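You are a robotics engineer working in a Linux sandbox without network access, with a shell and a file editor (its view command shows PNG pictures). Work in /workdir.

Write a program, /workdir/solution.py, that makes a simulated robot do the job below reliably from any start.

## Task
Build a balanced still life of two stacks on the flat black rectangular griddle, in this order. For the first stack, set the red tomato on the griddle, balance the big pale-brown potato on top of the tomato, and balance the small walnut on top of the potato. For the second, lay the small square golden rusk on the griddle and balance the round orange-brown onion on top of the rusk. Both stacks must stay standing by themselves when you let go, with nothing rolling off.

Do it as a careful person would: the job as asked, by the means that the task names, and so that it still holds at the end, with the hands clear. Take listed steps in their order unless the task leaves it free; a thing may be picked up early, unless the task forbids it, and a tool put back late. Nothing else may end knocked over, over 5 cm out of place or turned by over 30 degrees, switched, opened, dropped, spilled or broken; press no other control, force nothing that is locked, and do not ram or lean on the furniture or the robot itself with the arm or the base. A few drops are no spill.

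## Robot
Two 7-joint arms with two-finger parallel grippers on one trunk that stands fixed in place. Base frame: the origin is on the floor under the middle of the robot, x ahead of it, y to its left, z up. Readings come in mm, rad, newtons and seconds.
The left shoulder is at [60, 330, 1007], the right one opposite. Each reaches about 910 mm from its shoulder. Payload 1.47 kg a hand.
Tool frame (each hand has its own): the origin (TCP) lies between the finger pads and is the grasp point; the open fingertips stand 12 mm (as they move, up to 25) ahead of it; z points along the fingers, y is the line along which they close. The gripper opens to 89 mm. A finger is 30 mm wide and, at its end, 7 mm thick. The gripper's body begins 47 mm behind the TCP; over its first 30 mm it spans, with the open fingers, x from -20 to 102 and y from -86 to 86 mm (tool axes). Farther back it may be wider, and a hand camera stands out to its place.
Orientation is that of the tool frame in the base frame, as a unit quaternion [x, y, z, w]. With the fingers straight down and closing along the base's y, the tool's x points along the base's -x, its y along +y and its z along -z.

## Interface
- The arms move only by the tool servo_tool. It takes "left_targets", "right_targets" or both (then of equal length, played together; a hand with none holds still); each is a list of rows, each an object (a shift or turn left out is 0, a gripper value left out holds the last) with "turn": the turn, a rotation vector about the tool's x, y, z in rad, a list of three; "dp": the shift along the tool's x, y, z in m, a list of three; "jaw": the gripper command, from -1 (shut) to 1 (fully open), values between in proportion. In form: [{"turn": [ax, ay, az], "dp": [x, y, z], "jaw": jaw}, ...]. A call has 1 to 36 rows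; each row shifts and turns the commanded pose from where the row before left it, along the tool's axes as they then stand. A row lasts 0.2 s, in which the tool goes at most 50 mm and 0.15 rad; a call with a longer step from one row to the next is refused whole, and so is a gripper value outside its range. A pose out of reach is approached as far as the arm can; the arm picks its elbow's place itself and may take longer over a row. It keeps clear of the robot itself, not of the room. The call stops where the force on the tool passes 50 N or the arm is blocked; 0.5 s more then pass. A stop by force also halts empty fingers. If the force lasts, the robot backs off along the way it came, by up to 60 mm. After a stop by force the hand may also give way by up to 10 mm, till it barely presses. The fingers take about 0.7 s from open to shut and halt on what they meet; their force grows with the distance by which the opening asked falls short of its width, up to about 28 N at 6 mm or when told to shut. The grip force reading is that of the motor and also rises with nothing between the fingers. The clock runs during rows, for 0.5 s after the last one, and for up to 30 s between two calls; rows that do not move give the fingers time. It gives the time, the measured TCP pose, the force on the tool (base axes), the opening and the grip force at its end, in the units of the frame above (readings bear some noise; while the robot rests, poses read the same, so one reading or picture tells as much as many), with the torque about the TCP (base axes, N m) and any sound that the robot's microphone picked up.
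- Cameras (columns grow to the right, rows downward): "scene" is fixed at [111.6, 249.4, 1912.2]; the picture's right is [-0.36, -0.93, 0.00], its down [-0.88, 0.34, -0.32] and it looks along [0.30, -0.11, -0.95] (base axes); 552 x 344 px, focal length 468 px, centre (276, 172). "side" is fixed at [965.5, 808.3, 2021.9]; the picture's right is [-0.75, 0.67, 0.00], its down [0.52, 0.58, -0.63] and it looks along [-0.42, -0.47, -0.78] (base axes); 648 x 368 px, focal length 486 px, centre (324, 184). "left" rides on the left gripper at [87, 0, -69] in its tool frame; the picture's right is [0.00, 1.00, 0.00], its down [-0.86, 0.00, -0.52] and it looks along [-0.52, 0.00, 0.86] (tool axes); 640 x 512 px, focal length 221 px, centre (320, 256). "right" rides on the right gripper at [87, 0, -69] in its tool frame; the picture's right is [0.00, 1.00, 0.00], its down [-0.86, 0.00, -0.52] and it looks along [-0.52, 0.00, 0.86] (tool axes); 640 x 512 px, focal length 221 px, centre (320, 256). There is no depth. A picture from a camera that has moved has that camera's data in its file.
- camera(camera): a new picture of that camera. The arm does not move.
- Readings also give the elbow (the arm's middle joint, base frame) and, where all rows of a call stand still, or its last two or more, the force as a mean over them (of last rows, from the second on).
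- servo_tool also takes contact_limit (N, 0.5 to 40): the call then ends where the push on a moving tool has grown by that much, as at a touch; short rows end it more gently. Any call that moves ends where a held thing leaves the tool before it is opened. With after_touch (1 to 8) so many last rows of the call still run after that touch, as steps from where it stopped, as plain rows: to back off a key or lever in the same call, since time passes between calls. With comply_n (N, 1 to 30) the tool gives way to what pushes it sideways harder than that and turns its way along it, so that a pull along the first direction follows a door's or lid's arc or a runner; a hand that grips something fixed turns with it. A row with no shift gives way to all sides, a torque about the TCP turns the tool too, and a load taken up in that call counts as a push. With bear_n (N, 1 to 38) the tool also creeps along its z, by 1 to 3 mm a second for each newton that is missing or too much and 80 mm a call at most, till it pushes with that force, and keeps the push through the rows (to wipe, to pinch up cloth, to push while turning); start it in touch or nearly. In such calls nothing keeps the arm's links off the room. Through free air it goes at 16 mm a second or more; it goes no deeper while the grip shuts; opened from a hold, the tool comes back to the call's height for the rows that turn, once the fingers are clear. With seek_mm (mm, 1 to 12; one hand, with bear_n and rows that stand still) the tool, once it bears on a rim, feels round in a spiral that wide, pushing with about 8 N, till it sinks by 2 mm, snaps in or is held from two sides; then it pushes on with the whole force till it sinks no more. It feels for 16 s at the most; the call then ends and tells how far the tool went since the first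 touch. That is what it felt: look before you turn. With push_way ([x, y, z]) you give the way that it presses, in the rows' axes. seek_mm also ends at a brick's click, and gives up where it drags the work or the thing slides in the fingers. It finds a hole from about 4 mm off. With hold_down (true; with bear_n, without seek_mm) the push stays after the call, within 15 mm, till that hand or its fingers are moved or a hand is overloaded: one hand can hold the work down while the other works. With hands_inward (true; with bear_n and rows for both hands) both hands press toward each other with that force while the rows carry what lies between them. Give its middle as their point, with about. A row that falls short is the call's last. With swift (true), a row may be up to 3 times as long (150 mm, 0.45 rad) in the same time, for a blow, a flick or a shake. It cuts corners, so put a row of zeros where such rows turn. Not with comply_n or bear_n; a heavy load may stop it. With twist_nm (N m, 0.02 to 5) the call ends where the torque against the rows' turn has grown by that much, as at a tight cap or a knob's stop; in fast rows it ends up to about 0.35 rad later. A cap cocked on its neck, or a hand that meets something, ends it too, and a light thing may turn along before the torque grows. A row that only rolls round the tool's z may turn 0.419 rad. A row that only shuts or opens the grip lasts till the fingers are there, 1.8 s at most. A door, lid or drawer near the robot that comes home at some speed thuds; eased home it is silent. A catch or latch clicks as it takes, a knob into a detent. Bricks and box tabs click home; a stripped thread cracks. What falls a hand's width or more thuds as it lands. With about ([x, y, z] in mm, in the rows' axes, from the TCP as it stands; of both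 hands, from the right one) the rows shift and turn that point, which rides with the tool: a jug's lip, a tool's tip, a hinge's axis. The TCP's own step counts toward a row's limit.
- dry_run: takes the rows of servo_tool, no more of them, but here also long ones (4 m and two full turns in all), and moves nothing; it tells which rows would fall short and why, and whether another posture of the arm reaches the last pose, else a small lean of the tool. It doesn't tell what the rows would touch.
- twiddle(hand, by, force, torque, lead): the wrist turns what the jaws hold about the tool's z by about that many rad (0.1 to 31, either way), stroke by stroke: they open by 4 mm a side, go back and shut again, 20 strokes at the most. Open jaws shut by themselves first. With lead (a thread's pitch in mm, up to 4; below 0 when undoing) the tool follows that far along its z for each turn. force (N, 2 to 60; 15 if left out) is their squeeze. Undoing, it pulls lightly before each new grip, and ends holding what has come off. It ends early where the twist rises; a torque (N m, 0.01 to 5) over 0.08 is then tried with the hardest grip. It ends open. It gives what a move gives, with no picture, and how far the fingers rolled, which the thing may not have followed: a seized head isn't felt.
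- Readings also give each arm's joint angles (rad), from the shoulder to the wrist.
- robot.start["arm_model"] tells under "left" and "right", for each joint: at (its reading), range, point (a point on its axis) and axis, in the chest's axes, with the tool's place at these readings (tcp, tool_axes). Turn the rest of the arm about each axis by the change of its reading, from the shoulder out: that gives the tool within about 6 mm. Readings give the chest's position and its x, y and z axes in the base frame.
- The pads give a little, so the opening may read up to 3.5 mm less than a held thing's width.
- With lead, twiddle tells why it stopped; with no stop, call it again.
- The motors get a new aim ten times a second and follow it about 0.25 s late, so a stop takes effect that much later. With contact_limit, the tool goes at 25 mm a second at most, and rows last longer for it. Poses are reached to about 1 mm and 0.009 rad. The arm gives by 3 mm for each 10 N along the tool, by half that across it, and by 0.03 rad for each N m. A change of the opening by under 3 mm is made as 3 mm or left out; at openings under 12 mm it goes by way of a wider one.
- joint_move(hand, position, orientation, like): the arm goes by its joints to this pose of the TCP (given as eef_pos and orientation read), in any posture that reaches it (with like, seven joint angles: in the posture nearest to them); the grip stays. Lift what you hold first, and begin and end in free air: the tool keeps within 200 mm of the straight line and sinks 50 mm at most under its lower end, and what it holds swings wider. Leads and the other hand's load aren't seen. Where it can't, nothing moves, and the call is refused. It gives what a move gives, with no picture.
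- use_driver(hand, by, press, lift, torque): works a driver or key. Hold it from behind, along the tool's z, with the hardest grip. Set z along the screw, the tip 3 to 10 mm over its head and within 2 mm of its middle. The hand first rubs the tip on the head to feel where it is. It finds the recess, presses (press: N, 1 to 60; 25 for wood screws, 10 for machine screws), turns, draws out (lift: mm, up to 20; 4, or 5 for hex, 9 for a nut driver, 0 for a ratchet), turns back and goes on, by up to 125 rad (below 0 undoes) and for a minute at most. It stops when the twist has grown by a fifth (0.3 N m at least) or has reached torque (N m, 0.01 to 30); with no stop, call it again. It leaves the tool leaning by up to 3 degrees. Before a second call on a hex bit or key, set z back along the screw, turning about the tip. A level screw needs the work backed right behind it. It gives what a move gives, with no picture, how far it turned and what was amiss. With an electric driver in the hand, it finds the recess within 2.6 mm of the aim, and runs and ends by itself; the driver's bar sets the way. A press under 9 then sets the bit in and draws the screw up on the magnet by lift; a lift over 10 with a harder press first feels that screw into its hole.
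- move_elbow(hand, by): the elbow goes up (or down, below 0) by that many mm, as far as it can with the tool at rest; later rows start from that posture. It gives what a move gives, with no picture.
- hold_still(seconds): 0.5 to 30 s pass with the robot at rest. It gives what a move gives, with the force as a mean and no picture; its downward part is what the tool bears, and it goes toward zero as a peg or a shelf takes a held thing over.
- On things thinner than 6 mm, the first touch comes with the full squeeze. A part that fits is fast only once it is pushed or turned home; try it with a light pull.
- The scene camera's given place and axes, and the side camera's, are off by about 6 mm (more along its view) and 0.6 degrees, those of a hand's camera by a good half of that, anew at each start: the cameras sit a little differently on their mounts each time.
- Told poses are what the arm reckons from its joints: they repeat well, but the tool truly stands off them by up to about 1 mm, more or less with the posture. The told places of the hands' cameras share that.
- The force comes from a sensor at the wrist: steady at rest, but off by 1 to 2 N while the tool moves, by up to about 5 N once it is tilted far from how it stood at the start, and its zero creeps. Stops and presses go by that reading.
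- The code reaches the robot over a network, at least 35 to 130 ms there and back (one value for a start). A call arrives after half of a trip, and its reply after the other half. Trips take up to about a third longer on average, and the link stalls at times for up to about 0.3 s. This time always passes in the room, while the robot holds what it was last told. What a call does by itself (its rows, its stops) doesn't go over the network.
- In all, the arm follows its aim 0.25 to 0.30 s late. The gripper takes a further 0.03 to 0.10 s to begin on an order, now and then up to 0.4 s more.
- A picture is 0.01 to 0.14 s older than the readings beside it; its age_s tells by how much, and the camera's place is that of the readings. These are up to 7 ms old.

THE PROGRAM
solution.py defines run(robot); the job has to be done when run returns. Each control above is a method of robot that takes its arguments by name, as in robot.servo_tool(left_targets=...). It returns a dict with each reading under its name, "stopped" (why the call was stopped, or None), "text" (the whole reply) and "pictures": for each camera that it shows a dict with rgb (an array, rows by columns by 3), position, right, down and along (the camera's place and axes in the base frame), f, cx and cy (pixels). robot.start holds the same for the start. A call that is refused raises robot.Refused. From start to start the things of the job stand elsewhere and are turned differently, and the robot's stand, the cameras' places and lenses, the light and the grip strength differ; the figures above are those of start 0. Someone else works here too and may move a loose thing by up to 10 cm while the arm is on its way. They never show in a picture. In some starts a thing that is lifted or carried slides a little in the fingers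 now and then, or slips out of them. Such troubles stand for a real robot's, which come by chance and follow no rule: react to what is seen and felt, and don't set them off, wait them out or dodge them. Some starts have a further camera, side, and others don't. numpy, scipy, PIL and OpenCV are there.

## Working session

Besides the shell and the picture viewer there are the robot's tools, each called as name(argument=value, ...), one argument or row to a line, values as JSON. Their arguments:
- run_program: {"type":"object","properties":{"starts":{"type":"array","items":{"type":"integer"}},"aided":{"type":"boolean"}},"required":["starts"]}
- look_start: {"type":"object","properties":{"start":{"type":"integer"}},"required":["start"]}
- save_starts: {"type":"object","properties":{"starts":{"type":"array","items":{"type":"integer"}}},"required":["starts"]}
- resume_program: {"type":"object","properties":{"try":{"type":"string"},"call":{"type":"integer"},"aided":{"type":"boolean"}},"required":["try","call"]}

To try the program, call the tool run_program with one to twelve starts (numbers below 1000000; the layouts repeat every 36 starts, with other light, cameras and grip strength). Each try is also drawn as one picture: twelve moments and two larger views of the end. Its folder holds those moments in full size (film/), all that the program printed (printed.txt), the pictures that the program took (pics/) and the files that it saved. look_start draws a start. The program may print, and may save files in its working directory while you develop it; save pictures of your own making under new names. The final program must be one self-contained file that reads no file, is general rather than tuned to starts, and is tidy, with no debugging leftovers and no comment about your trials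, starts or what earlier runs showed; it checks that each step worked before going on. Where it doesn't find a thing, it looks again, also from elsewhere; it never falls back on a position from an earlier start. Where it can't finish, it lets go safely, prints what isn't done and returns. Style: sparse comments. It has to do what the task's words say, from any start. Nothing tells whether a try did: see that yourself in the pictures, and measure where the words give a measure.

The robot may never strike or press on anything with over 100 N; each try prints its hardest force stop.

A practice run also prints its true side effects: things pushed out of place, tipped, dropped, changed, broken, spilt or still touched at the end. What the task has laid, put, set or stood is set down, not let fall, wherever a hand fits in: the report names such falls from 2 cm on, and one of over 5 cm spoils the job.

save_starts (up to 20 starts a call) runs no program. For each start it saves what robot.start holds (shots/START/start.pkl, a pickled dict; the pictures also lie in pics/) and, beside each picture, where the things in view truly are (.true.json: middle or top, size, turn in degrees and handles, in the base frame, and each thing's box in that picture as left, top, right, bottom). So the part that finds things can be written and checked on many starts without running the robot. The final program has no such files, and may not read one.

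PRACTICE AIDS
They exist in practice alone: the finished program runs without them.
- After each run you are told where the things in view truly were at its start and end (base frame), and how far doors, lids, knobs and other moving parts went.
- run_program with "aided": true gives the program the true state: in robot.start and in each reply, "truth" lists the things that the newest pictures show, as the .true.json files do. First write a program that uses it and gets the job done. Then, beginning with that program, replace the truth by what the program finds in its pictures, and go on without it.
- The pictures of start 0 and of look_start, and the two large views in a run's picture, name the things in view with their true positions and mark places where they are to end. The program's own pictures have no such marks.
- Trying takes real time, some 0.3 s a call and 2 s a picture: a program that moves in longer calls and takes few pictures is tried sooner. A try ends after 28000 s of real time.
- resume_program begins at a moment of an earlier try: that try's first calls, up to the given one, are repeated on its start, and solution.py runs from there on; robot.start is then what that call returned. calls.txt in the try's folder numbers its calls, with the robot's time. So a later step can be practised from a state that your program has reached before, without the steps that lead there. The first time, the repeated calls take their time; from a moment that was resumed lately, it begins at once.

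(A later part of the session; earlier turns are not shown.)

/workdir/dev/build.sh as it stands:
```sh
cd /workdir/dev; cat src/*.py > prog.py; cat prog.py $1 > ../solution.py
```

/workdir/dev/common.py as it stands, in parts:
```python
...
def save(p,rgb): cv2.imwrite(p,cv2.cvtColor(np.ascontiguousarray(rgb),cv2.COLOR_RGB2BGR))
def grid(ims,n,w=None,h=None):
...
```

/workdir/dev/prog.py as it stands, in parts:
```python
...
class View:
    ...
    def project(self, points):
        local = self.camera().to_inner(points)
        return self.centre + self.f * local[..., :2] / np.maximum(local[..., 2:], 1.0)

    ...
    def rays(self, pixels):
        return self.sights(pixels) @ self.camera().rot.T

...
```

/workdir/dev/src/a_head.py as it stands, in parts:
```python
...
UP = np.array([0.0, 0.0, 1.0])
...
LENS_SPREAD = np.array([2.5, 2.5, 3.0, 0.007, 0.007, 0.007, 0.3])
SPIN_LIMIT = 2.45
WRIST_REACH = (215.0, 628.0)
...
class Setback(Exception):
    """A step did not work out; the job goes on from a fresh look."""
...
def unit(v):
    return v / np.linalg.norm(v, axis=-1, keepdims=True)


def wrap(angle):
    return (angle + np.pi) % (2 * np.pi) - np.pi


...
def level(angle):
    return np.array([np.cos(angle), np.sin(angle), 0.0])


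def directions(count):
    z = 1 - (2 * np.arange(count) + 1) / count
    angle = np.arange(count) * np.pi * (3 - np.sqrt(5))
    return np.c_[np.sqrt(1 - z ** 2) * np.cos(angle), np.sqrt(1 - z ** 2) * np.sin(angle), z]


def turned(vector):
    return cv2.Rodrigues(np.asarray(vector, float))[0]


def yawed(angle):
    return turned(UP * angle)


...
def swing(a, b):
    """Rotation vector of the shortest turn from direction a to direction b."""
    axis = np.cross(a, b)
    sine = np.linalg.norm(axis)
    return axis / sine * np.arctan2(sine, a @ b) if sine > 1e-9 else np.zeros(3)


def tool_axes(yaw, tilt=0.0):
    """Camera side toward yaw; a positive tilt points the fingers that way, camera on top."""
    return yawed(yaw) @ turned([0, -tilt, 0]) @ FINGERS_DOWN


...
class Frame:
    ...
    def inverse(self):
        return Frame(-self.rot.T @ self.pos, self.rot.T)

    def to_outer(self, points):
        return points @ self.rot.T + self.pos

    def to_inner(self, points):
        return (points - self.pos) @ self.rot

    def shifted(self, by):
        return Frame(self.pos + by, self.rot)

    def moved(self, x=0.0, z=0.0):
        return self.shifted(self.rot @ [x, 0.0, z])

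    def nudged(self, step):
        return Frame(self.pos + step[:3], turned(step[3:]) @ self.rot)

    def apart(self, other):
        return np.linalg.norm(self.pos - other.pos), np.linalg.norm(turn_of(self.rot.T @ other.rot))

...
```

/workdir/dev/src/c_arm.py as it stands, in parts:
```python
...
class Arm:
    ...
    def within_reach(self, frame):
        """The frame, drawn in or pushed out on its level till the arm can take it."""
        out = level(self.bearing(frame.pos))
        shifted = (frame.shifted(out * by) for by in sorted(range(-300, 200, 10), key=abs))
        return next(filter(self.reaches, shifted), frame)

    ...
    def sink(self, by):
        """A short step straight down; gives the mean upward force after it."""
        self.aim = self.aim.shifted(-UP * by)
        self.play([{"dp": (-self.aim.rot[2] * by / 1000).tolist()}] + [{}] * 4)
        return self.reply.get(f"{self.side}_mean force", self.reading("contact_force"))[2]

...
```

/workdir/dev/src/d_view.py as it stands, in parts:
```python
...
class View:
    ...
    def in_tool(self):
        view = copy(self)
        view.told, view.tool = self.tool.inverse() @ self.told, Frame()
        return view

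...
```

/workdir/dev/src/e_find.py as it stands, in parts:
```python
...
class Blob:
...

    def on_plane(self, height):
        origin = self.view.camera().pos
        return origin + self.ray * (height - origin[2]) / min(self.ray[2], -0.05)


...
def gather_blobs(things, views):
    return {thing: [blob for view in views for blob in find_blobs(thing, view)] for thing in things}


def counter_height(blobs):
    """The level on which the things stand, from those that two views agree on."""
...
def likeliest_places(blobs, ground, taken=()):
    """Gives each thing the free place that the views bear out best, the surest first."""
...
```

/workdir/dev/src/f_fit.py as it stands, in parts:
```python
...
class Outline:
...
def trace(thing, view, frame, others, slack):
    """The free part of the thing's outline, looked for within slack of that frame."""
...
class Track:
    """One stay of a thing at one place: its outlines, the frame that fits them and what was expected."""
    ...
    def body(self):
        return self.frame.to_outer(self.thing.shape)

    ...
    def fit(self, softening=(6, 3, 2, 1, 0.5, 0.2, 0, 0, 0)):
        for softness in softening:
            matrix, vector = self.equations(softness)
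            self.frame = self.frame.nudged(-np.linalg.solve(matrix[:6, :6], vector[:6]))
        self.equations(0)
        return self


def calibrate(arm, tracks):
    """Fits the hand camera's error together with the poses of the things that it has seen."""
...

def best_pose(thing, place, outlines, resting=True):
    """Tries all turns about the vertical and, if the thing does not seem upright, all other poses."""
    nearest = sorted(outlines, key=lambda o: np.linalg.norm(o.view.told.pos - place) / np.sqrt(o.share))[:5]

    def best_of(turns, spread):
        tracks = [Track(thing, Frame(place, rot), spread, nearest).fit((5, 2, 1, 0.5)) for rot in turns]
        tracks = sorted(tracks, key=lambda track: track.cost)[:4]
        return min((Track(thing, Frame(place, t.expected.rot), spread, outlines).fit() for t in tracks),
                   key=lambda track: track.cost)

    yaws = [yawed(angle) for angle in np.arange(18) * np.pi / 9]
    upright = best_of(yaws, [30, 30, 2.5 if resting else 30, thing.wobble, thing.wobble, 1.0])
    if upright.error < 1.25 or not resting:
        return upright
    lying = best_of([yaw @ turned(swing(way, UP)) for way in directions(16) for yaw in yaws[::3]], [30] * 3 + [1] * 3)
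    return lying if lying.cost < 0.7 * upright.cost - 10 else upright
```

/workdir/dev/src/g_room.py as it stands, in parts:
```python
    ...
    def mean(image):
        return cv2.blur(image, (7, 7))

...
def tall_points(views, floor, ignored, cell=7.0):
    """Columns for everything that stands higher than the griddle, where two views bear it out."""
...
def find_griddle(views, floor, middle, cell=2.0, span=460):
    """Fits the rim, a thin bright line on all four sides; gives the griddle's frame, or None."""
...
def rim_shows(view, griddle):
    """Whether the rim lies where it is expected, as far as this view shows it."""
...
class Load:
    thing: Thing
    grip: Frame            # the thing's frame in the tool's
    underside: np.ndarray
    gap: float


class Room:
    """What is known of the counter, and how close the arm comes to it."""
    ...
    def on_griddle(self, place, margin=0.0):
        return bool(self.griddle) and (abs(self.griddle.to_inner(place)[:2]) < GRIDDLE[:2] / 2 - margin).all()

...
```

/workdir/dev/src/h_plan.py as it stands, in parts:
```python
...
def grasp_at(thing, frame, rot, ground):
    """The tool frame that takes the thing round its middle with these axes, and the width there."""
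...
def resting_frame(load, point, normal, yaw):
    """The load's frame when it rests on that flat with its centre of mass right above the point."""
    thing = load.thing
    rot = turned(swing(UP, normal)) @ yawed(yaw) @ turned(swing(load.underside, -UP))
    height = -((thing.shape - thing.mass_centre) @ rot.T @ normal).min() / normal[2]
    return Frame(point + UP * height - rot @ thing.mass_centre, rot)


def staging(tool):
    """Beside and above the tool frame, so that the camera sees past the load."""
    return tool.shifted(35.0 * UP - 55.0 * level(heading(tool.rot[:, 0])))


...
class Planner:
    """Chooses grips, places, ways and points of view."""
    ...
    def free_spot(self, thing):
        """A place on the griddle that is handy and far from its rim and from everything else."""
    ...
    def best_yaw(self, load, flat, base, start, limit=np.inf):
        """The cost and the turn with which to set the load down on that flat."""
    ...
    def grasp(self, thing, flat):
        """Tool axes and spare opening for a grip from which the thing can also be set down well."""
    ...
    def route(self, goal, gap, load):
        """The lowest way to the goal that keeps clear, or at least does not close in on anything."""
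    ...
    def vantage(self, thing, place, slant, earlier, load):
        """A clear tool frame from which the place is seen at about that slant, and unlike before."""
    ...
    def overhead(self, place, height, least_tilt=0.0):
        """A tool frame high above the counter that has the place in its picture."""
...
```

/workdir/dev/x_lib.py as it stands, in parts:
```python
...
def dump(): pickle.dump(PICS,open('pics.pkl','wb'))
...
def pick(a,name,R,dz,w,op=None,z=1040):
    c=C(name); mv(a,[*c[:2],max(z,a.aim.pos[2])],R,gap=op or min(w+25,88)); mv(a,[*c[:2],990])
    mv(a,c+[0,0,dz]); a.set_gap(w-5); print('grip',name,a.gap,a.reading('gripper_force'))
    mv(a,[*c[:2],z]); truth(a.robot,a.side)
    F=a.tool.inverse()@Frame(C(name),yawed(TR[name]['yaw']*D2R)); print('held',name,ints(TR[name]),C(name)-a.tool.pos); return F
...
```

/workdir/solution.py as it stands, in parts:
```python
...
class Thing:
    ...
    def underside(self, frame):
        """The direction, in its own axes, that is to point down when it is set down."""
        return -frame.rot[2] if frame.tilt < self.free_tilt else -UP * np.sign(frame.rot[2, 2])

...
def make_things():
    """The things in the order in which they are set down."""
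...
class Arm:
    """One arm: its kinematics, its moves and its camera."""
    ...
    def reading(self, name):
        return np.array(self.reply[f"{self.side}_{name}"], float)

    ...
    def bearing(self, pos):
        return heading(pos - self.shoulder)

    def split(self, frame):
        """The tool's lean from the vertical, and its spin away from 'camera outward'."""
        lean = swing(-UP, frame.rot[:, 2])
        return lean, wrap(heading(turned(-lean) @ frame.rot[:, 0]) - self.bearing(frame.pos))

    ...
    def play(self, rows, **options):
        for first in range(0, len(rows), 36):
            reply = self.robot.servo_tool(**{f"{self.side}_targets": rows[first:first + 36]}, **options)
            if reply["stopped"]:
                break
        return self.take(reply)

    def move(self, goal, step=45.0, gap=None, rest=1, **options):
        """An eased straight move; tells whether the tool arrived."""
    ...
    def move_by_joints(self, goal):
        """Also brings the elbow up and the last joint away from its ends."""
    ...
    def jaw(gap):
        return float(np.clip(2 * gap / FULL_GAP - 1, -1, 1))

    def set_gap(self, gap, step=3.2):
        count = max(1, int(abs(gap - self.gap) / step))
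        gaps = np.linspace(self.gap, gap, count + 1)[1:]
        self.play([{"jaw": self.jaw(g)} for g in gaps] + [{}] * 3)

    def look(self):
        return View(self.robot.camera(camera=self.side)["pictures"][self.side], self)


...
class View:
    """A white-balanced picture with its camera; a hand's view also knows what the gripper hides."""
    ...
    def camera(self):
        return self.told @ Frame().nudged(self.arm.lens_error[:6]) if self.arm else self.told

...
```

```bash
cd /workdir/dev; cat > src/i_job.py <<'E'
# ---------------------------------------------------------------- the job

def park(arm, tilt=0.45):
    """Out of the way beside the shoulder, with the camera on the counter."""
    if arm.tool.pos[2] < arm.shoulder[2] + 200:
        arm.move(arm.within_reach(arm.aim.shifted(UP * (arm.shoulder[2] + 220 - arm.tool.pos[2]))))
    side = np.sign(arm.shoulder[1])
    arm.move_by_joints(Frame(arm.shoulder + [200, 130 * side, 250], tool_axes(-0.3 * side, tilt)))


class Job:
    def __init__(self, robot):
        self.robot, self.things = robot, make_things()
        self.arms = {side: Arm(robot, side) for side in ("left", "right")}
        self.arm = self.room = self.plan = self.load = self.stretch = None
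        self.set_down, self.lost, self.seen = set(), set(), []

    # ------------------------------------------------------------ getting to know the counter

    def scene(self):
        return View(self.robot.camera(camera="scene")["pictures"]["scene"])

    def first_look(self):
        """Finds roughly where the things are, and takes the arm that reaches them best."""
        views = [View(picture, self.arms.get(name)) for name, picture in self.robot.start["pictures"].items()]
        for tilt in (0.45, 0.85, 0.1):
            for arm in self.arms.values():
                park(arm, tilt)
            views += [self.scene()] + [arm.look() for arm in self.arms.values()]
            blobs = gather_blobs(self.things, views)
            floor = counter_height(blobs)
            places = list(likeliest_places(blobs, floor).values()) if floor else []
            if len(places) == len(self.things):
                break
        if len(places) < 2:
            raise Setback("the things are not to be seen")
        places = np.array(places) * [1, 1, 0] + UP * floor
        self.arm = min(self.arms.values(), key=lambda arm: np.linalg.norm(places - arm.shoulder, axis=1).max())
        self.room = Room(self.arm, floor)
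        self.plan = Planner(self.room)
        distances = np.linalg.norm(places - self.arm.shoulder, axis=1)
        farther = distances > (distances.min() + distances.max()) / 2
        self.stretch = np.array([places[~farther].mean(0), places[farther].mean(0)])
        if np.linalg.norm(self.stretch[1] - self.stretch[0]) < 300:
            out = level(self.arm.bearing(places.mean(0)))
            self.stretch = self.arm.shoulder * [1, 1, 0] + UP * floor + np.outer([260, 760], out)

    def sweep(self, shares, sideways=45.0):
        """Pictures from high up, in a zigzag from the near things toward the far ones."""
        near, far = self.stretch
        across, views = np.cross(UP, unit(far - near)), []
        for k, share in enumerate(shares):
            place = near + share * (far - near) + across * sideways * (-1) ** k
            self.travel(self.plan.overhead(place, 390 + 40 * (k // 2 % 2), max(0.0, 0.45 * share)))
            views.append(self.arm.look())
        return views

    def survey(self):
        """Finds the things, the griddle and the obstacles, and calibrates the hand's camera."""
        room = self.room
        self.arm.move_by_joints(self.plan.overhead(self.stretch[0], 420))
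        views = self.sweep(np.linspace(-0.05, 1.4, 15))
        blobs = gather_blobs(self.things, views)
        room.floor = counter_height(blobs) or room.floor
        places = likeliest_places(blobs, room.floor)
        room.tracks = {thing: Track(thing, Frame(place), LOOSE) for thing, place in places.items()}
        for thing, place in places.items():
            outlines = self.outlines(thing, Frame(place), views, 20)
            room.tracks[thing] = upright_pose(thing, place, outlines, 30)
        room.tracks = {thing: track for thing, track in room.tracks.items() if track.error < 3.5}
        if len(room.tracks) < 2:
            raise Setback("the things are not to be made out")
        self.seen = list(room.tracks.values())
        self.settle_levels()
        room.tall = tall_points(views, room.floor, room.food_or_robot)
        room.griddle = find_griddle(views, room.floor, self.stretch.mean(0))

        first = min(self.seen, key=lambda track: self.things.index(track.thing))
        close = list(self.views_of(first.thing, first.frame.pos, 0.75, 6))
        for track in self.seen:
            track.outlines += self.outlines(track.thing, track.frame, close, 10)
            track.fit()
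        self.settle_levels()
        room.griddle = find_griddle(views, room.floor, self.stretch.mean(0))

    def settle_levels(self):
        calibrate(self.arm, self.seen)
        self.room.floor = float(np.median([track.body[:, 2].min() for track in self.seen]))

    def refind_griddle(self):
        for sideways in (45.0, 160.0):
            views = self.sweep(np.linspace(0.15, 1.05, 6), sideways)
            self.room.griddle = find_griddle(views, self.room.floor, self.stretch.mean(0))
            if self.room.griddle:
                return
        raise Setback("the griddle is not to be seen")

    # ------------------------------------------------------------ keeping track of the things

    def others(self, thing, view):
        bodies = [track.body for other, track in self.room.tracks.items() if other not in self.lost | {thing}]
        if self.load and self.load.thing is not thing:
            bodies.append((view.tool @ self.load.grip).to_outer(self.load.thing.shape))
        return bodies

    def outlines(self, thing, frame, views, slack):
        traced = (trace(thing, view, frame, self.others(thing, view), slack) for view in views)
        return [outline for outline in traced if outline and outline.share > 0.25]

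    def views_of(self, thing, place, slant, count):
        views = []
        while len(views) < count:
            self.travel(self.plan.vantage(thing, place, slant, views, self.load))
            views.append(self.arm.look())
            yield views[-1]

    def study(self, thing, frame):
        """Looks from several sides; if the thing is at about that frame, it gets a fresh track."""
        ground = self.room.ground(frame.pos)
        raised = frame.to_outer(thing.shape)[:, 2].min() > ground + 14
        views, outlines = [], []
        for view in self.views_of(thing, frame.pos, 0.9 if raised else 0.7, 5):
            views.append(view)
            outlines += self.outlines(thing, frame, [view], 20)
            if len(outlines) == 3 or len(views) - len(outlines) == 2:
                break
        if len(outlines) < 2:
            return False
        track = Track(thing, frame, LOOSE, outlines).fit()
        outlines = self.outlines(thing, track.frame, views, 8)
        if raised:
            track = Track(thing, frame, LOOSE, outlines).fit()
        else:
            track = resting_pose(thing, track.frame.pos * [1, 1, 0] + UP * (ground + thing.rest_height), outlines)
        if len(outlines) < 2 or track.error > 2.6:
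            return False
        self.room.tracks[thing] = track
        self.lost.discard(thing)
        return True

    def searches(self, place):
        """Ever wider looks, beginning above that place."""
        self.travel(self.plan.overhead(place * [1, 1, 0] + UP * self.room.floor, 330, 0.1))
        yield [self.arm.look()]
        yield self.sweep(np.linspace(0.0, 1.2, 5))
        yield self.sweep(np.linspace(1.2, -0.2, 8), 170.0) + [self.scene()]

    def locate(self, thing):
        """Brings the thing's track up to date, wherever it now is."""
        track = self.room.tracks.get(thing)
        if track and thing not in self.lost and self.study(thing, track.frame):
            return
        self.lost.add(thing)
        known = [track for other, track in self.room.tracks.items() if other not in self.lost]
        missing = [other for other in self.things if other in self.lost or other not in self.room.tracks]
        tried = []
        for views in self.searches(track.frame.pos if track else self.arm.tool.pos):
            blobs = {other: [blob for blob in own if not any(blob.points_at(k) for k in known)]
                     for other, own in gather_blobs(missing, views).items()}
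            place = likeliest_places(blobs, self.room.floor, tried).get(thing)
            if place is not None:
                self.room.tracks[thing] = Track(thing, Frame(place), LOOSE)
                if self.study(thing, Frame(place)):
                    return
                tried.append(place)
        if track:
            self.room.tracks[thing] = track
        if not (track and self.study(thing, track.frame)):
            raise Setback(f"the {thing.name} is not to be seen")

    def confirm(self, thing, view):
        """Adds the view to the thing's track, and breaks the step off if the thing has been moved."""
        track = self.room.tracks[thing]
        for outline in self.outlines(thing, track.frame, [view], 8):
            probe = Track(thing, track.frame, [5, 5, 2, 0.05, 0.05, 0.05], [outline]).fit()
            if probe.error < 2.6 and probe.frame.apart(track.frame)[0] < 4:
                track.outlines.append(outline)
                track.fit((0.3, 0, 0))
                return True
        cover = view.cover([track.body])
        return (cover & view.unhidden & (1 - view.cover(self.others(thing, view), 3))).sum() < 0.35 * cover.sum()

    def stands(self, thing):
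        track = self.room.tracks.get(thing)
        if track is None or thing in self.lost or thing not in self.set_down:
            return False
        if thing.base is None:
            return self.room.on_griddle(track.frame.pos, 45) and abs(track.frame.rot[2, 2]) > 0.9
        if not self.stands(thing.base):
            return False
        below = self.room.tracks[thing.base]
        return (np.linalg.norm((track.frame.pos - below.frame.pos)[:2]) < 25
                and track.body[:, 2].min() > below.body[:, 2].max() - 12)

    def review(self, thing):
        """Looks a stack over from that thing down, till something is found standing."""
        while thing:
            self.locate(thing)
            thing = None if self.stands(thing) else thing.base

    # ------------------------------------------------------------ moving

    def travel(self, goal, gap=None):
        for tool in self.plan.route(goal, max(self.arm.gap, gap or 0.0), self.load):
            if not self.arm.move(tool, gap=gap) and (self.arm.reply["stopped"] or not self.arm.move(tool, 20)):
                self.plan.failed.append(goal)
                raise Setback(f"the arm did not get there ({self.arm.reply['stopped'] or 'out of reach'})")

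    def creep(self, goal):
        if not self.arm.move(goal, 15, contact_limit=4.0):
            self.plan.failed.append(goal)
            raise Setback("the hand met something")

    def back_off(self):
        if self.load and not self.gripping():
            self.load = None
        if self.arm.tool.pos[2] < self.room.floor + 170:
            tool = self.arm.aim
            self.arm.move(self.arm.within_reach(tool.shifted(30 * UP)) if self.load else tool.moved(z=-70), 20)

    def gripping(self):
        return self.arm.reading("gripper_force") > 1.5 and self.arm.gap > 12

    def flat(self, thing, base):
        """The point and the normal of the surface on which the thing is to rest."""
        return base.top(self.room.tracks[base].frame) if base else (self.plan.free_spot(thing), UP)

    def pick(self, thing):
        track = self.room.tracks[thing]
        rot, spare = self.plan.grasp(thing, self.flat(thing, thing.base))
        for back in (75, 40, 0):
            tool, width = grasp_at(thing, track.frame, rot, self.room.ground(track.frame.pos))
            if back == 75:
                self.travel(tool.moved(z=-back), width + spare)
            else:
                self.creep(tool.moved(z=-back))
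            if not self.confirm(thing, self.arm.look()):
                self.lost.add(thing)
                raise Setback(f"the {thing.name} is no longer where it was")
        for squeeze in (4, 7, 10):
            self.arm.set_gap(width - squeeze)
            if self.arm.reading("gripper_force") > 3:
                break
        if not self.gripping():
            self.arm.set_gap(width + spare)
            raise Setback(f"the fingers missed the {thing.name}")
        grip = self.arm.tool.inverse() @ track.frame
        grip.pos[1] = tool.to_inner(track.frame.pos)[1]
        self.load = Load(thing, grip, thing.underside(track.frame), self.arm.gap)
        self.load.track = Track(thing, grip, [1.5, 0.7, 1.5, 0.05, 0.06, 0.1])
        self.set_down.discard(thing)
        del self.room.tracks[thing]
        self.arm.move(self.arm.aim.shifted(30 * UP), 12)
        self.weigh_up(self.arm.look())

    def weigh_up(self, view):
        """Measures how the load sits in the fingers; tells whether it has slid."""
        load, thing = self.load, self.load.thing
        if not self.gripping():
            raise Setback(f"the {thing.name} slipped out of the fingers")
        slid = False
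        for outline in self.outlines(thing, view.tool @ load.grip, [view], 15):
            own = [Outline(view.in_tool(), outline.rays, outline.share)]
            spread = load.track.spread / (3 if load.track.outlines else 1)
            steady = Track(thing, load.grip, spread, own).fit()
            loose = min((Track(thing, load.grip.nudged(np.array([0, 0, 0, 0, turn, 0])), [7, 1.5, 7, 0.1, 0.2, 0.15], own).fit()
                         for turn in (0, -0.35, 0.35)), key=lambda track: track.cost + 8 * track.frame.apart(load.grip)[1])
            slid = loose.cost < steady.cost - 12
            if slid:
                load.track = loose
            else:
                load.track.outlines = sorted(load.track.outlines, key=lambda o: o.share)[-1:] + own
                load.track.fit((0.5, 0.2, 0, 0))
            load.grip = load.track.frame
        return slid

    def touch_down(self, goal):
        """Lowers the load in short steps till what is below takes some of its weight."""
        free = self.arm.sink(0.0)
        while self.arm.aim.pos[2] > goal.pos[2] - 6:
            force = self.arm.sink(1.5 if self.arm.aim.pos[2] > goal.pos[2] + 4.5 else 1.0)
            if not self.gripping():
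                raise Setback(f"the {self.load.thing.name} slipped out of the fingers")
            if abs(force - free) > 0.8:
                return True
        return False

    def release(self):
        load, self.load = self.load, None
        self.room.tracks[load.thing] = Track(load.thing, self.arm.tool @ load.grip, LOOSE)
        gaps = self.arm.gap + np.arange(2, 17, 2)
        self.arm.play([{"jaw": self.arm.jaw(gap)} for gap in gaps] + [{}] * 8)
        self.arm.move(self.arm.aim.moved(z=-70), 14, rest=5)

    def place(self, base):
        """Sets the load on the base, or on a free part of the griddle."""
        load, flat = self.load, self.flat(self.load.thing, base)
        yaw = self.plan.best_yaw(load, flat, base, self.arm.aim)[1]
        if yaw is None:
            raise Setback(f"there is no room to set the {load.thing.name} down")

        def goal():
            return resting_frame(load, *(self.flat(load.thing, base) if base else flat), yaw) @ load.grip.inverse()

        self.travel(staging(goal()))
        view = self.arm.look()
        self.weigh_up(view)
        if not (self.confirm(base, view) if base else rim_shows(view, self.room.griddle)):
            self.recheck(base)
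        for _ in range(6):
            self.travel(goal().shifted(9 * UP))
            if self.weigh_up(self.arm.look()):
                continue
            if not self.touch_down(goal()):
                self.back_off()
                self.recheck(base)
            self.weigh_up(self.arm.look())
            wanted, actual = (tool @ load.grip for tool in (goal(), self.arm.tool))
            miss = (actual.to_outer(load.thing.mass_centre) - wanted.to_outer(load.thing.mass_centre))
            if np.linalg.norm(miss[:2]) < (2.0 if base else 10.0) and miss[2] < 5 and wanted.apart(actual)[1] < 0.08:
                return self.release()
            self.arm.move(self.arm.aim.shifted(9 * UP), 8)
        raise Setback(f"the {load.thing.name} would not come to rest in its place")

    def recheck(self, base):
        self.review(base) if base else self.refind_griddle()
        raise Setback(f"the {base.name if base else 'griddle'} was not where it was expected")

    # ------------------------------------------------------------ the steps

    def step(self, thing):
        if self.room.griddle is None:
            self.refind_griddle()
        if self.load and self.load.thing is not thing:
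            return self.place(None)
        if not self.load:
            self.locate(thing)
            if self.stands(thing):
                return
            self.pick(thing)
        self.place(thing.base)
        self.set_down.add(thing)
        self.review(thing)

    def work(self):
        tops = [thing for thing in self.things if all(other.base is not thing for other in self.things)]
        tries, checked = dict.fromkeys(self.things, 0), False
        for _ in range(40):
            due = [thing for thing in self.things if not self.stands(thing) and tries[thing] < 7
                   and (thing.base is None or self.stands(thing.base))]
            if not due and checked:
                return
            try:
                checked = not due
                if due:
                    tries[due[0]] += 1
                    self.step(due[0])
                elif self.load:
                    self.place(None)
                else:
                    for top in filter(self.stands, tops):
                        self.review(top)
            except (Setback, self.robot.Refused) as setback:
                print(f"Setback: {setback}")
                self.back_off()

    def withdraw(self):
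        if self.load:
            above = self.plan.free_spot(self.load.thing) + 90 * UP
            self.travel(Frame(above, self.arm.aim.rot))
            self.arm.move(self.arm.aim.shifted(-90 * UP), 15, contact_limit=3.0)
            self.release()
        self.travel(self.plan.overhead(self.stretch[0], 420))


def run(robot):
    job = Job(robot)
    for stages in ((job.first_look, job.survey), (job.first_look, job.survey)):
        try:
            for stage in stages:
                stage()
            job.work()
            job.withdraw()
            break
        except (Setback, robot.Refused) as setback:
            print(f"Setback: {setback}")
    undone = [thing.name for thing in job.things if not (job.room and job.stands(thing))]
    print("Not in place: " + ", ".join(undone) if undone else "Both stacks stand.")
E
python - <<'E'
p='src/f_fit.py'; s=open(p).read()
a=s.index('def best_pose')
s=s[:a]+'''def best_of(thing, place, outlines, turns, spread):
    nearest = sorted(outlines, key=lambda o: np.linalg.norm(o.view.told.pos - place) / np.sqrt(o.share))[:5]
    tracks = [Track(thing, Frame(place, rot), spread, nearest).fit((5, 2, 1, 0.5)) for rot in turns]
    tracks = sorted(tracks, key=lambda track: track.cost)[:4]
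    return min((Track(thing, Frame(place, track.expected.rot), spread, outlines).fit() for track in tracks),
               key=lambda track: track.cost)


def upright_pose(thing, place, outlines, height_spread):
    turns = [yawed(angle) for angle in np.arange(18) * np.pi / 9]
    return best_of(thing, place, outlines, turns, [30, 30, height_spread, thing.wobble, thing.wobble, 1.0])


def resting_pose(thing, place, outlines):
    """Upright if that fits; else whichever pose fits clearly better."""
    upright = upright_pose(thing, place, outlines, 2.5)
    if upright.error < 1.25:
        return upright
    turns = [yawed(k * np.pi / 3) @ turned(swing(way, UP)) for way in directions(16) for k in range(6)]
    lying = best_of(thing, place, outlines, turns, [30, 30, 30, 1, 1, 1])
    return lying if lying.cost < 0.7 * upright.cost - 10 else upright


'''
open(p,'w').write(s)
p='src/e_find.py'; s=open(p).read()
s=s.replace('''    def on_plane(self''','''    def points_at(self, track):
        return np.linalg.norm(np.cross(track.frame.pos - self.view.camera().pos, self.ray)) < 0.4 * track.thing.width

    def on_plane(self''')
open(p,'w').write(s)
p='src/g_room.py'; s=open(p).read()
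s=s.replace('''    gap: float

''','''    gap: float
    track: Track = None

''')
open(p,'w').write(s)
p='src/a_head.py'; s=open(p).read()
s=s.replace('SPIN_LIMIT =','LOOSE = (15.0, 15.0, 15.0, 0.15, 0.15, 0.15)\nSPIN_LIMIT =')
open(p,'w').write(s)
E
cat > drv.py <<'E'

# ======== practice driver (logging only)
import pickle, time, traceback
np.set_printoptions(precision=1, suppress=True, linewidth=200)
_NAMES=dict(tomato='tomato',potato='potato',walnut='walnut',rusk='hard rusk',onion='onion')
_TR={}; _PICS=[]; _J=[None]; _LOG=open('log.txt','w'); _T0=time.time()
def _log(*a):
    j=_J[0]; print('%4.0f %4.0f'%(time.time()-_T0, j.arm.reply['clock'] if j and j.arm else 0),*a,file=_LOG,flush=True)
def _look(self):
    r=self.robot.camera(camera=self.side); p=dict(r['pictures'][self.side])
    for t in r.get('truth') or []: _TR[t['name']]=t
    p.update(pos=self.tool.pos,R=self.tool.rot,gap=self.gap,truth=r.get('truth'),side=self.side,tag=traceback.extract_stack()[-2].name,lens=self.lens_error.copy())
    v=View(p,self); v.n=len(_PICS); p.pop('rgb'); _PICS.append(p); return v
Arm.look=_look
def _err(thing,F):
    t=_TR.get(_NAMES[thing.name])
    if not t: return 'at %s yaw %d tilt %d'%(F.pos,np.degrees(F.yaw),np.degrees(F.tilt))
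    return 'at %s err %s dyaw %d tilt %d/%d'%(F.pos.round(),F.pos-t['centre'],np.degrees(wrap(F.yaw-np.radians(t['yaw']))),np.degrees(F.tilt),t['tilt'])
def _wrap(cls,name,after):
    f=getattr(cls,name)
    def g(self,*a,**k):
        try: r=f(self,*a,**k)
        except Setback as e: _log(name,'SETBACK',e); raise
        m=after(self,r,*a,**k)
        if m: _log(name,m)
        return r
    setattr(cls,name,g)
def _trk(j,t):
    k=j.room.tracks.get(t); return '%s none'%t.name if k is None else '%s %s n%d e%.2f'%(t.name,_err(t,k.frame),len(k.outlines),k.error)
def _sv(j,r):
    pickle.dump(dict(tall=j.room.tall,truth=dict(_TR),griddle=j.room.griddle and (j.room.griddle.pos,j.room.griddle.rot)),open('room.pkl','wb'))
    g=_TR.get('iron griddle'); G=j.room.griddle
    return 'griddle %s\n   '%(G and (G.pos-(g['centre'] if g else 0),round(np.degrees(G.yaw),1)),)+'\n   '.join(_trk(j,t) for t in j.things)
_wrap(Job,'first_look',lambda j,r:'%s floor %.1f %s'%(j.arm.side,j.room.floor,j.stretch.ravel()))
_wrap(Job,'settle_levels',lambda j,r:'floor %.1f lens %s'%(j.room.floor,j.arm.lens_error*[1,1,1,1e3,1e3,1e3,10]))
_wrap(Job,'survey',_sv)
_wrap(Job,'study',lambda j,r,t,F:'#%d %s %s'%(len(_PICS)-1,r,_trk(j,t)))
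_wrap(Job,'confirm',lambda j,r,t,v:'#%d %s %s'%(v.n,r,_trk(j,t)))
_wrap(Job,'weigh_up',lambda j,r,v:'#%d slid %s %s e%.2f sh %s grip %s F%.1f gap %.1f'%(v.n,r,_err(j.load.thing,v.tool@j.load.grip),j.load.track.error,[round(o.share,2) for o in j.load.track.outlines],j.load.grip.pos,j.arm.reading('gripper_force'),j.arm.gap))
_wrap(Job,'touch_down',lambda j,r,g:'%s off %s F %s'%(r,j.arm.tool.pos-g.pos,j.arm.reply.get(j.arm.side+'_mean force')))
_wrap(Job,'refind_griddle',lambda j,r:'%s'%j.room.griddle.pos)
_wrap(Job,'release',lambda j,r:'done')
_wrap(Job,'travel',lambda j,r,*a:None)
_wrap(Job,'step',lambda j,r,t:'%s stands %s'%(t.name,j.stands(t)))
_wrap(Planner,'grasp',lambda p,r,t,flat:'%s spin %d tilt %d spare %d flat %s'%(t.name,np.degrees(p.arm.split(Frame(p.room.tracks[t].frame.pos,r[0]))[1]),np.degrees(np.arcsin(r[0][2,0])),r[1],flat[0]))
_wrap(Planner,'route',lambda p,r,g,gap,load:len(r)>1 and 'via z %d -> %s'%(r[0].pos[2],g.pos.round()))
_init=Job.__init__
def _i(self,robot): _init(self,robot); _J[0]=self
Job.__init__=_i
_run=run
def run(robot):
    try: _run(robot)
    finally: _log('end'); pickle.dump(_PICS,open('pics.pkl','wb'))
E
sh build.sh drv.py; cd ..; python -c "
import ast;ast.parse(open('solution.py').read())"; ls runs/013_start1 runs/013_start1/pics | head -20
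```

```text
runs/013_start1:
calls.txt
film
film.png
pics
pics.pkl
printed.txt
solution.py
start.pkl

runs/013_start1/pics:
000_left.json
000_left.png
000_right.json
000_right.png
000_scene.json
000_scene.png
000_side.json
000_side.png
004_left.json
```

run_program(
  starts=[0],
  aided=true,
)

```text
start 0: the program ran to its end; ended at 492 s after 287 calls; force stops 0; side effects: none; picture: runs/014_start0/film.png
truly, at the start (base frame, mm): tomato middle [261.0, 201.0, 911.0], turned -36.0 degrees; iron griddle middle [539.0, 156.0, 901.0], turned 4.0 degrees; potato middle [264.0, 102.0, 914.0], turned 80.0 degrees; walnut middle [269.0, 299.0, 905.0], turned 0.0 degrees; hard rusk middle [686.0, 367.0, 902.0], turned -159.0 degrees; onion middle [784.0, 319.0, 920.0], turned 9.0 degrees; roaster lid middle [380.0, 469.0, 1005.0], turned -160.0 degrees; oval roaster middle [380.0, 469.0, 923.0], turned -160.0 degrees
truly, at the end (base frame, mm): tomato middle [427.0, 149.0, 915.0], turned 58.0 degrees; iron griddle middle [539.0, 156.0, 901.0], turned 4.0 degrees; potato middle [423.0, 146.0, 960.0], turned 29.0 degrees; walnut middle [269.0, 299.0, 905.0], turned 0.0 degrees; hard rusk middle [598.0, 157.0, 906.0], turned 180.0 degrees; onion middle [597.0, 158.0, 948.0], turned -1.0 degrees; roaster lid middle [380.0, 469.0, 1005.0], turned -160.0 degrees; oval roaster middle [380.0, 469.0, 923.0], turned -160.0 degrees
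truly, parts that move: cooker igniter button slides from 0 (shut) to 5 (open) mm: -0 at the start, -0 to -0 on the way, -0 at the end; front left ring knob turns from 0 (shut) to 180 (open) degrees: -0 at the start, -0 to -0 on the way, -0 at the end; back left ring knob turns from 0 (shut) to 180 (open) degrees: -0 at the start, -0 to -0 on the way, -0 at the end; back right ring knob turns from 0 (shut) to 180 (open) degrees: -0 at the start, -0 to -0 on the way, -0 at the end
grasp cost 1.3
grasp cost 3.2
Setback: the arm did not get there (out of reach)
Setback: the arm did not get there (out of reach)
Setback: the arm did not get there (out of reach)
Setback: the arm did not get there (out of reach)
Setback: the arm did not get there (out of reach)
Setback: the arm did not get there (out of reach)
Setback: the arm did not get there (out of reach)
grasp cost 1.6
grasp cost 1.4
Not in place: walnut
```

```bash
cd /workdir/runs/014_start0; cut -c1-220 log.txt; grep -n -i "short\|stop" calls.txt | head
```

```text
  21    6 first_look left floor 886.5 [261.8 199.4 886.5 718.4 347.8 886.5]
  76   38 settle_levels floor 887.5 lens [ 1.  -0.5  1.1  1.5 -1.4 -3.3  1. ]
 140   72 route via z 988 -> [278. 209. 987.]
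 166   86 settle_levels floor 890.1 lens [ 0.4  0.8  0.2  1.7 -0.4 -3.4  0.8]
 167   86 survey griddle (array([ -1.5,  -1.7, -10.9]), np.float64(3.5))
   tomato at [261. 201. 912.] err [0.4 0.3 0.8] dyaw -3 tilt 0/7 n17 e1.05
   potato at [264. 103. 915.] err [0.1 0.6 0.7] dyaw 0 tilt 0/0 n13 e1.14
   walnut at [269. 299. 905.] err [0.2 0.2 0.3] dyaw 1 tilt 1/0 n17 e1.08
   rusk at [685. 366. 903.] err [-0.5 -0.7  0.8] dyaw 0 tilt 0/0 n12 e0.80
   onion at [784. 319. 919.] err [ 0.3 -0.3 -1.1] dyaw 1 tilt 1/16 n9 e0.95
 167   86 route via z 988 -> [318. 151. 975.]
 193  101 study #25 True tomato at [262. 201. 913.] err [0.7 0.1 1.5] dyaw 0 tilt 0/7 n3 e2.11
 193  101 grasp tomato spin -73 tilt 0 spare 16 flat [427.7 147.5 894.1]
 202  107 confirm #26 True tomato at [262. 201. 912.] err [ 0.5 -0.   1.5] dyaw 0 tilt 0/7 n4 e1.65
 205  109 confirm #27 True tomato at [261. 201. 912.] err [ 0.4 -0.2  1.5] dyaw 0 tilt 0/7 n5 e1.10
 210  112 confirm #28 True tomato at [261. 201. 912.] err [ 0.3 -0.4  1.4] dyaw 0 tilt 1/7 n6 e1.40
 220  117 weigh_up #29 slid False at [262. 200. 941.] err [ 0.2 -1.   0.8] dyaw 1 tilt 3/7 e1.23 sh [np.float64(0.37)] grip [ 0.1 -1.7 16.1] F9.1 gap 41.9
 220  117 route via z 971 -> [374. 158. 967.]
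 235  123 weigh_up #30 slid False at [374. 160. 950.] err [ 0.4 -0.2  0.2] dyaw 2 tilt 1/8 e1.21 sh [np.float64(0.37), np.float64(0.4)] grip [ 0.1 -1.8 15.8] F8.2 gap 41.9
 238  125 weigh_up #31 slid False at [428. 150. 925.] err [0.3 0.6 0.9] dyaw 2 tilt 1/8 e1.89 sh [np.float64(0.4), np.float64(0.59)] grip [-0.  -2.  15.7] F8.6 gap 41.9
 265  138 touch_down True off [0.7 0.3 1.1] F [-0.08, 0.34, 1.2]
 266  138 weigh_up #32 slid False at [428. 149. 916.] err [0.3 0.5 0.3] dyaw 1 tilt 1/8 e2.62 sh [np.float64(0.59), np.float64(0.6)] grip [-0.1 -2.2 15.9] F9.4 gap 41.9
 276  146 release done
 276  146 route via z 994 -> [378.  93. 980.]
 302  162 study #35 True tomato at [426. 149. 917.] err [-0.9 -0.5  1.7] dyaw -2 tilt 2/7 n3 e1.64
 302  162 step tomato stands True
 302  162 route via z 993 -> [199. 142. 978.]
 317  171 route via z 993 -> [255.  27. 978.]
 324  176 study #38 True potato at [264. 103. 914.] err [-0.   0.7  0.5] dyaw 0 tilt 0/0 n3 e0.99
 324  176 grasp potato spin -52 tilt 0 spare 16 flat [425.7 146.9 938.2]
 324  176 route via z 993 -> [264. 103. 995.]
 335  182 confirm #39 True potato at [264. 103. 914.] err [0.  0.7 0.5] dyaw 0 tilt 0/0 n4 e0.98
 339  185 confirm #40 True potato at [264. 103. 915.] err [0.  0.6 0.5] dyaw 0 tilt 0/0 n5 e0.91
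 343  187 confirm #41 True potato at [264. 103. 915.] err [0.1 0.6 0.6] dyaw 0 tilt 0/0 n6 e0.94
 352  192 weigh_up #42 slid False at [265. 103. 943.] err [-0.4  0.6 -0.6] dyaw 0 tilt 1/0 e1.09 sh [np.float64(0.48)] grip [0.4 0.1 6.5] F17.4 gap 58.9
 352  192 route via z 964 -> [ 473.  174. 1004.]
 361  196 weigh_up #43 slid False at [473. 174. 998.] err [ 0.3 -0.1 -0.1] dyaw 0 tilt 6/5 e0.87 sh [np.float64(0.48), np.float64(0.42)] grip [0.4 0.1 6.4] F17.9 gap 58.9
 361  196 confirm #43 True tomato at [426. 148. 917.] err [-1.1 -0.6  1.9] dyaw -1 tilt 2/7 n4 e1.69
 364  198 weigh_up #44 slid False at [425. 147. 973.] err [-0.1  0.  -0.2] dyaw 0 tilt 6/5 e1.25 sh [np.float64(0.48), np.float64(0.3)] grip [ 0.4 -0.1  6.5] F17.8 gap 58.9
 402  216 touch_down True off [ 1.1 -0.8 -2.1] F [-0.31, 0.21, -0.16]
 403  216 weigh_up #45 slid False at [425. 147. 961.] err [0.3 0.6 0.3] dyaw 0 tilt 6/5 e1.37 sh [np.float64(0.48), np.float64(0.29)] grip [0.4 0.1 6.2] F17.7 gap 58.9
 413  223 release done
 433  236 study #48 True potato at [422. 146. 961.] err [-0.6 -0.1  0.7] dyaw 0 tilt 9/9 n3 e1.54
 433  236 step potato stands True
 433  236 route via z 1008 -> [275. 224. 969.]
 449  246 route via z 1111 -> [126. 407. 997.]
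 461  254 travel SETBACK the arm did not get there (out of reach)
 461  254 study SETBACK the arm did not get there (out of reach)
 461  254 step SETBACK the arm did not get there (out of reach)
 464  256 route via z 1133 -> [238. 230. 969.]
 479  265 travel SETBACK the arm did not get there (out of reach)
 479  265 study SETBACK the arm did not get there (out of reach)
 479  265 step SETBACK the arm did not get there (out of reach)
 489  271 travel SETBACK the arm did not get there (out of reach)
 489  271 study SETBACK the arm did not get there (out of reach)
 489  271 step SETBACK the arm did not get there (out of reach)
 500  277 travel SETBACK the arm did not get there (out of reach)
 500  277 study SETBACK the arm did not get there (out of reach)
 500  277 step SETBACK the arm did not get there (out of reach)
 510  284 travel SETBACK the arm did not get there (out of reach)
 510  284 study SETBACK the arm did not get there (out of reach)
 510  284 step SETBACK the arm did not get there (out of reach)
 517  287 route via z 1083 -> [130. 340. 998.]
 529  296 travel SETBACK the arm did not get there (out of reach)
 529  296 study SETBACK the arm did not get there (out of reach)
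 529  296 step SETBACK the arm did not get there (out of reach)
 530  296 route via z 1083 -> [238. 230. 969.]
 559  315 travel SETBACK the arm did not get there (out of reach)
 559  315 study SETBACK the arm did not get there (out of reach)
 559  315 step SETBACK the arm did not get there (out of reach)
 562  316 route via z 1006 -> [669. 292. 966.]
 572  322 route via z 1031 -> [631. 314. 966.]
 584  330 route via z 1031 -> [679. 349. 980.]
 603  343 study #60 True rusk at [686. 367. 902.] err [-0.5 -0.5  0.2] dyaw -179 tilt 0/0 n3 e0.60
 603  343 grasp rusk spin 17 tilt 25 spare 16 flat [597.4 157.9 894.1]
 603  343 route via z 1020 -> [645. 351. 991.]
 616  352 confirm #61 True rusk at [686. 367. 902.] err [-0.4 -0.4  0.1] dyaw -179 tilt 0/0 n4 e0.57
 620  354 confirm #62 True rusk at [686. 367. 902.] err [-0.4 -0.4  0.1] dyaw -179 tilt 0/0 n5 e0.51
 624  357 confirm #63 True rusk at [686. 367. 902.] err [-0.4 -0.4  0.1] dyaw -179 tilt 0/0 n6 e0.57
 633  361 weigh_up #64 slid False at [686. 367. 932.] err [-0.3 -0.4 -0.3] dyaw 179 tilt 1/0 e0.37 sh [np.float64(0.7)] grip [-0.5 -0.  25.6] F18.1 gap 36.0
 634  361 route via z 968 -> [532. 158. 965.]
 645  366 weigh_up #65 slid False at [542. 158. 942.] err [-0.1 -0.2 -0.1] dyaw 179 tilt 0/1 e0.43 sh [np.float64(0.7), np.float64(0.7)] grip [-0.3  0.1 25.3] F17.8 gap 36.0
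 650  368 weigh_up #66 slid False at [598. 158. 916.] err [-0.4  0.4  1. ] dyaw 179 tilt 0/1 e0.44 sh [np.float64(0.7), np.float64(0.71)] grip [-0.2  0.  25. ] F17.6 gap 36.0
 686  385 touch_down True off [0.1 0.2 0.7] F [-0.51, -0.32, 2.41]
 687  385 weigh_up #67 slid False at [598. 158. 907.] err [-0.2  0.1  1. ] dyaw 179 tilt 0/1 e0.38 sh [np.float64(0.71), np.float64(0.71)] grip [-0.1  0.  25. ] F17.6 gap 36.0
 698  392 release done
 714  401 study #70 True rusk at [597. 158. 906.] err [-0.7  0.1  0.4] dyaw -179 tilt 0/0 n3 e0.69
 714  401 step rusk stands True
 734  413 study #73 True onion at [784. 319. 919.] err [ 0.4  0.3 -1.1] dyaw 0 tilt 0/16 n3 e1.08
 734  413 grasp onion spin 15 tilt 14 spare 16 flat [597.4 158.1 918.4]
 739  416 confirm #74 True onion at [784. 319. 919.] err [ 0.4  0.4 -1.1] dyaw 0 tilt 0/16 n4 e1.02
 744  418 confirm #75 True onion at [784. 319. 919.] err [ 0.2  0.4 -1.1] dyaw 0 tilt 0/16 n5 e1.02
 749  421 confirm #76 True onion at [784. 319. 919.] err [ 0.3  0.4 -1.1] dyaw 0 tilt 0/16 n6 e1.10
 762  426 weigh_up #77 slid False at [785. 319. 949.] err [-0.   0.2 -0.2] dyaw 0 tilt 2/16 e1.26 sh [np.float64(0.48)] grip [0.7 0.5 3.3] F20.7 gap 65.3
 762  426 route via z 965 -> [541. 153. 986.]
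 772  430 weigh_up #78 slid False at [542. 153. 984.] err [0.4 0.4 0.2] dyaw 1 tilt 2/16 e1.16 sh [np.float64(0.48), np.float64(0.48)] grip [0.8 0.5 3.5] F20.6 gap 65.3
 772  430 confirm #78 True rusk at [597. 158. 906.] err [-0.6  0.1  0.4] dyaw -179 tilt 0/0 n4 e0.62
 775  431 weigh_up #79 slid False at [597. 158. 958.] err [ 0.3  0.3 -0.3] dyaw 2 tilt 0/16 e1.28 sh [np.float64(0.48), np.float64(0.31)] grip [0.8 0.4 3.3] F20.4 gap 65.3
 809  448 touch_down True off [ 1.3  0.1 -0.1] F [-0.39, -0.19, 1.02]
 810  448 weigh_up #80 slid False at [598. 158. 948.] err [0.  0.4 0.3] dyaw 2 tilt 1/16 e1.38 sh [np.float64(0.48), np.float64(0.29)] grip [0.7 0.5 3.3] F20.2 gap 65.3
 821  455 release done
 839  466 route via z 1026 -> [ 663.  197. 1012.]
 846  471 study #83 True onion at [597. 158. 947.] err [ 0.1  0.3 -0.8] dyaw -1 tilt 0/16 n3 e1.07
 846  471 step onion stands True
 846  471 route via z 1026 -> [ 593.  140. 1025.]
 864  484 route via z 1025 -> [ 627.   89. 1011.]
 870  488 study #86 True onion at [597. 158. 947.] err [ 0.2  0.4 -0.8] dyaw 0 tilt 0/16 n3 e1.08
 874  492 end
```

View /workdir/runs/014_start0/film.png

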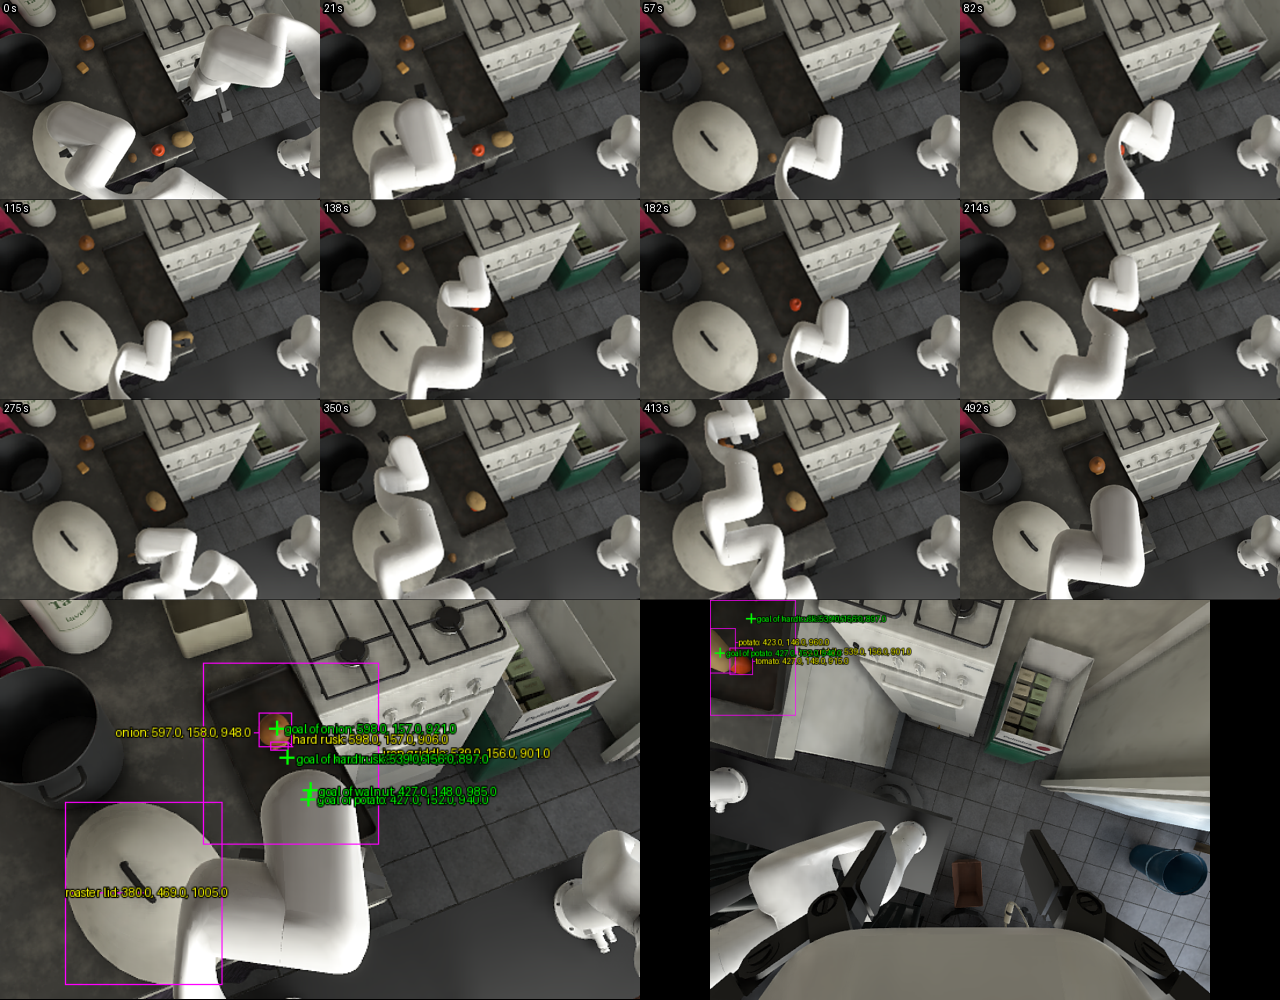

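```bash
cd /workdir/runs; for d in 013_*; do echo $d $(stat -c %y $d/pics/000_left.png $d/printed.txt | cut -c12-19); done; grep -n "" 014_start0/calls.txt | sed -n '150,160p' | cut -c1-250; ls 014_start0/pics | sed -n '9,14p'
cd ../dev; cat > rl.py <<'E'
"load a logged run"
from common import *
from prog import *
import os,re
np.set_printoptions(precision=2,suppress=True,linewidth=200)
NAMES=dict(tomato='tomato',potato='potato',walnut='walnut',rusk='hard rusk',onion='onion')
class FA:
    def __init__(s): s.lens_error=np.zeros(7)
class Run:
    def __init__(s,d):
        s.d=d='/workdir/runs/'+d; s.P=pickle.load(open(d+'/pics.pkl','rb')); s.fa=FA(); s.fa.lens_error=s.P[-1]['lens']
        s.F=[f for f in sorted(glob.glob(d+'/pics/*.png')) if re.search('(left|right).png',f) and not os.path.basename(f).startswith('000')]
        assert len(s.F)==len(s.P),(len(s.F),len(s.P))
    def view(s,n):
        p=dict(s.P[n]); p['rgb']=cv2.imread(s.F[n])[...,::-1]; s.fa.tool=Frame(p['pos'],p['R']); s.fa.gap=p['gap']; return View(p,s.fa)
    def truth(s,n,name):
        for k in range(n,-1,-1):
            for t in s.P[k]['truth'] or []:
                if t['name']==NAMES.get(name,name): return Frame(np.array(t['centre']),yawed(np.radians(t['yaw'])))
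TH={t.name:t for t in make_things()}
def overlay(o,track,n=240):
    v=o.view; c=v.project(track.frame.pos); r=np.abs(v.project(track.body)-c).max()*1.3; k=n/2/r
    M=np.array([[k,0,n/2-k*c[0]],[0,k,n/2-k*c[1]]]); im=cv2.warpAffine(np.clip(v.rgb*1.3,0,255).astype(np.uint8),M,(n,n),flags=cv2.INTER_CUBIC)
    cv2.polylines(im,[cv2.convexHull((((v.project(track.body)-c)*k+n/2)*16).astype(np.int32))],True,(0,128,255),1,cv2.LINE_AA,4)
    for q in (v.centre+v.f*o.rays[:,:2]/o.rays[:,2:]-c)*k+n/2: cv2.circle(im,(int(round(q[0])),int(round(q[1]))),0,(0,255,0),-1)
    return im
E
python - <<'E'
import sys; sys.path.insert(0,'/workdir/dev')
from rl import *
r=Run('014_start0'); ims=[]; t=TH['tomato']
for ns in ((23,24,25,26,27,28),(29,30,31),(33,34,35)):
    for n in ns:
        F=r.truth(n,'tomato'); o=trace(t,r.view(n),F,[],8); ims.append(overlay(o,Track(t,F,LOOSE),320))
save('/workdir/dev/v.png',grid(ims,4))
E
```

```text
013_start1 00:00:00 11:50:04
013_start15 00:00:00 11:49:31
013_start2 00:00:00 11:49:32
013_start21 00:00:00 11:50:02
013_start25 00:00:00 11:49:55
013_start29 00:00:00 11:49:22
013_start8 00:00:00 11:50:25
013_start9 00:00:00 11:49:54
150:150 257.2 s servo_tool
151:151 260.2 s servo_tool
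152:152 262.1 s servo_tool
153:153 262.2 s camera
154:154 264.1 s servo_tool
155:155 265.0 s servo_tool
156:156 266.8 s servo_tool
157:157 268.6 s servo_tool
158:158 268.7 s camera
159:159 270.6 s servo_tool
160:160 271.4 s servo_tool
006_scene.json
006_scene.png
007_left.json
007_left.png
008_right.json
008_right.png
```

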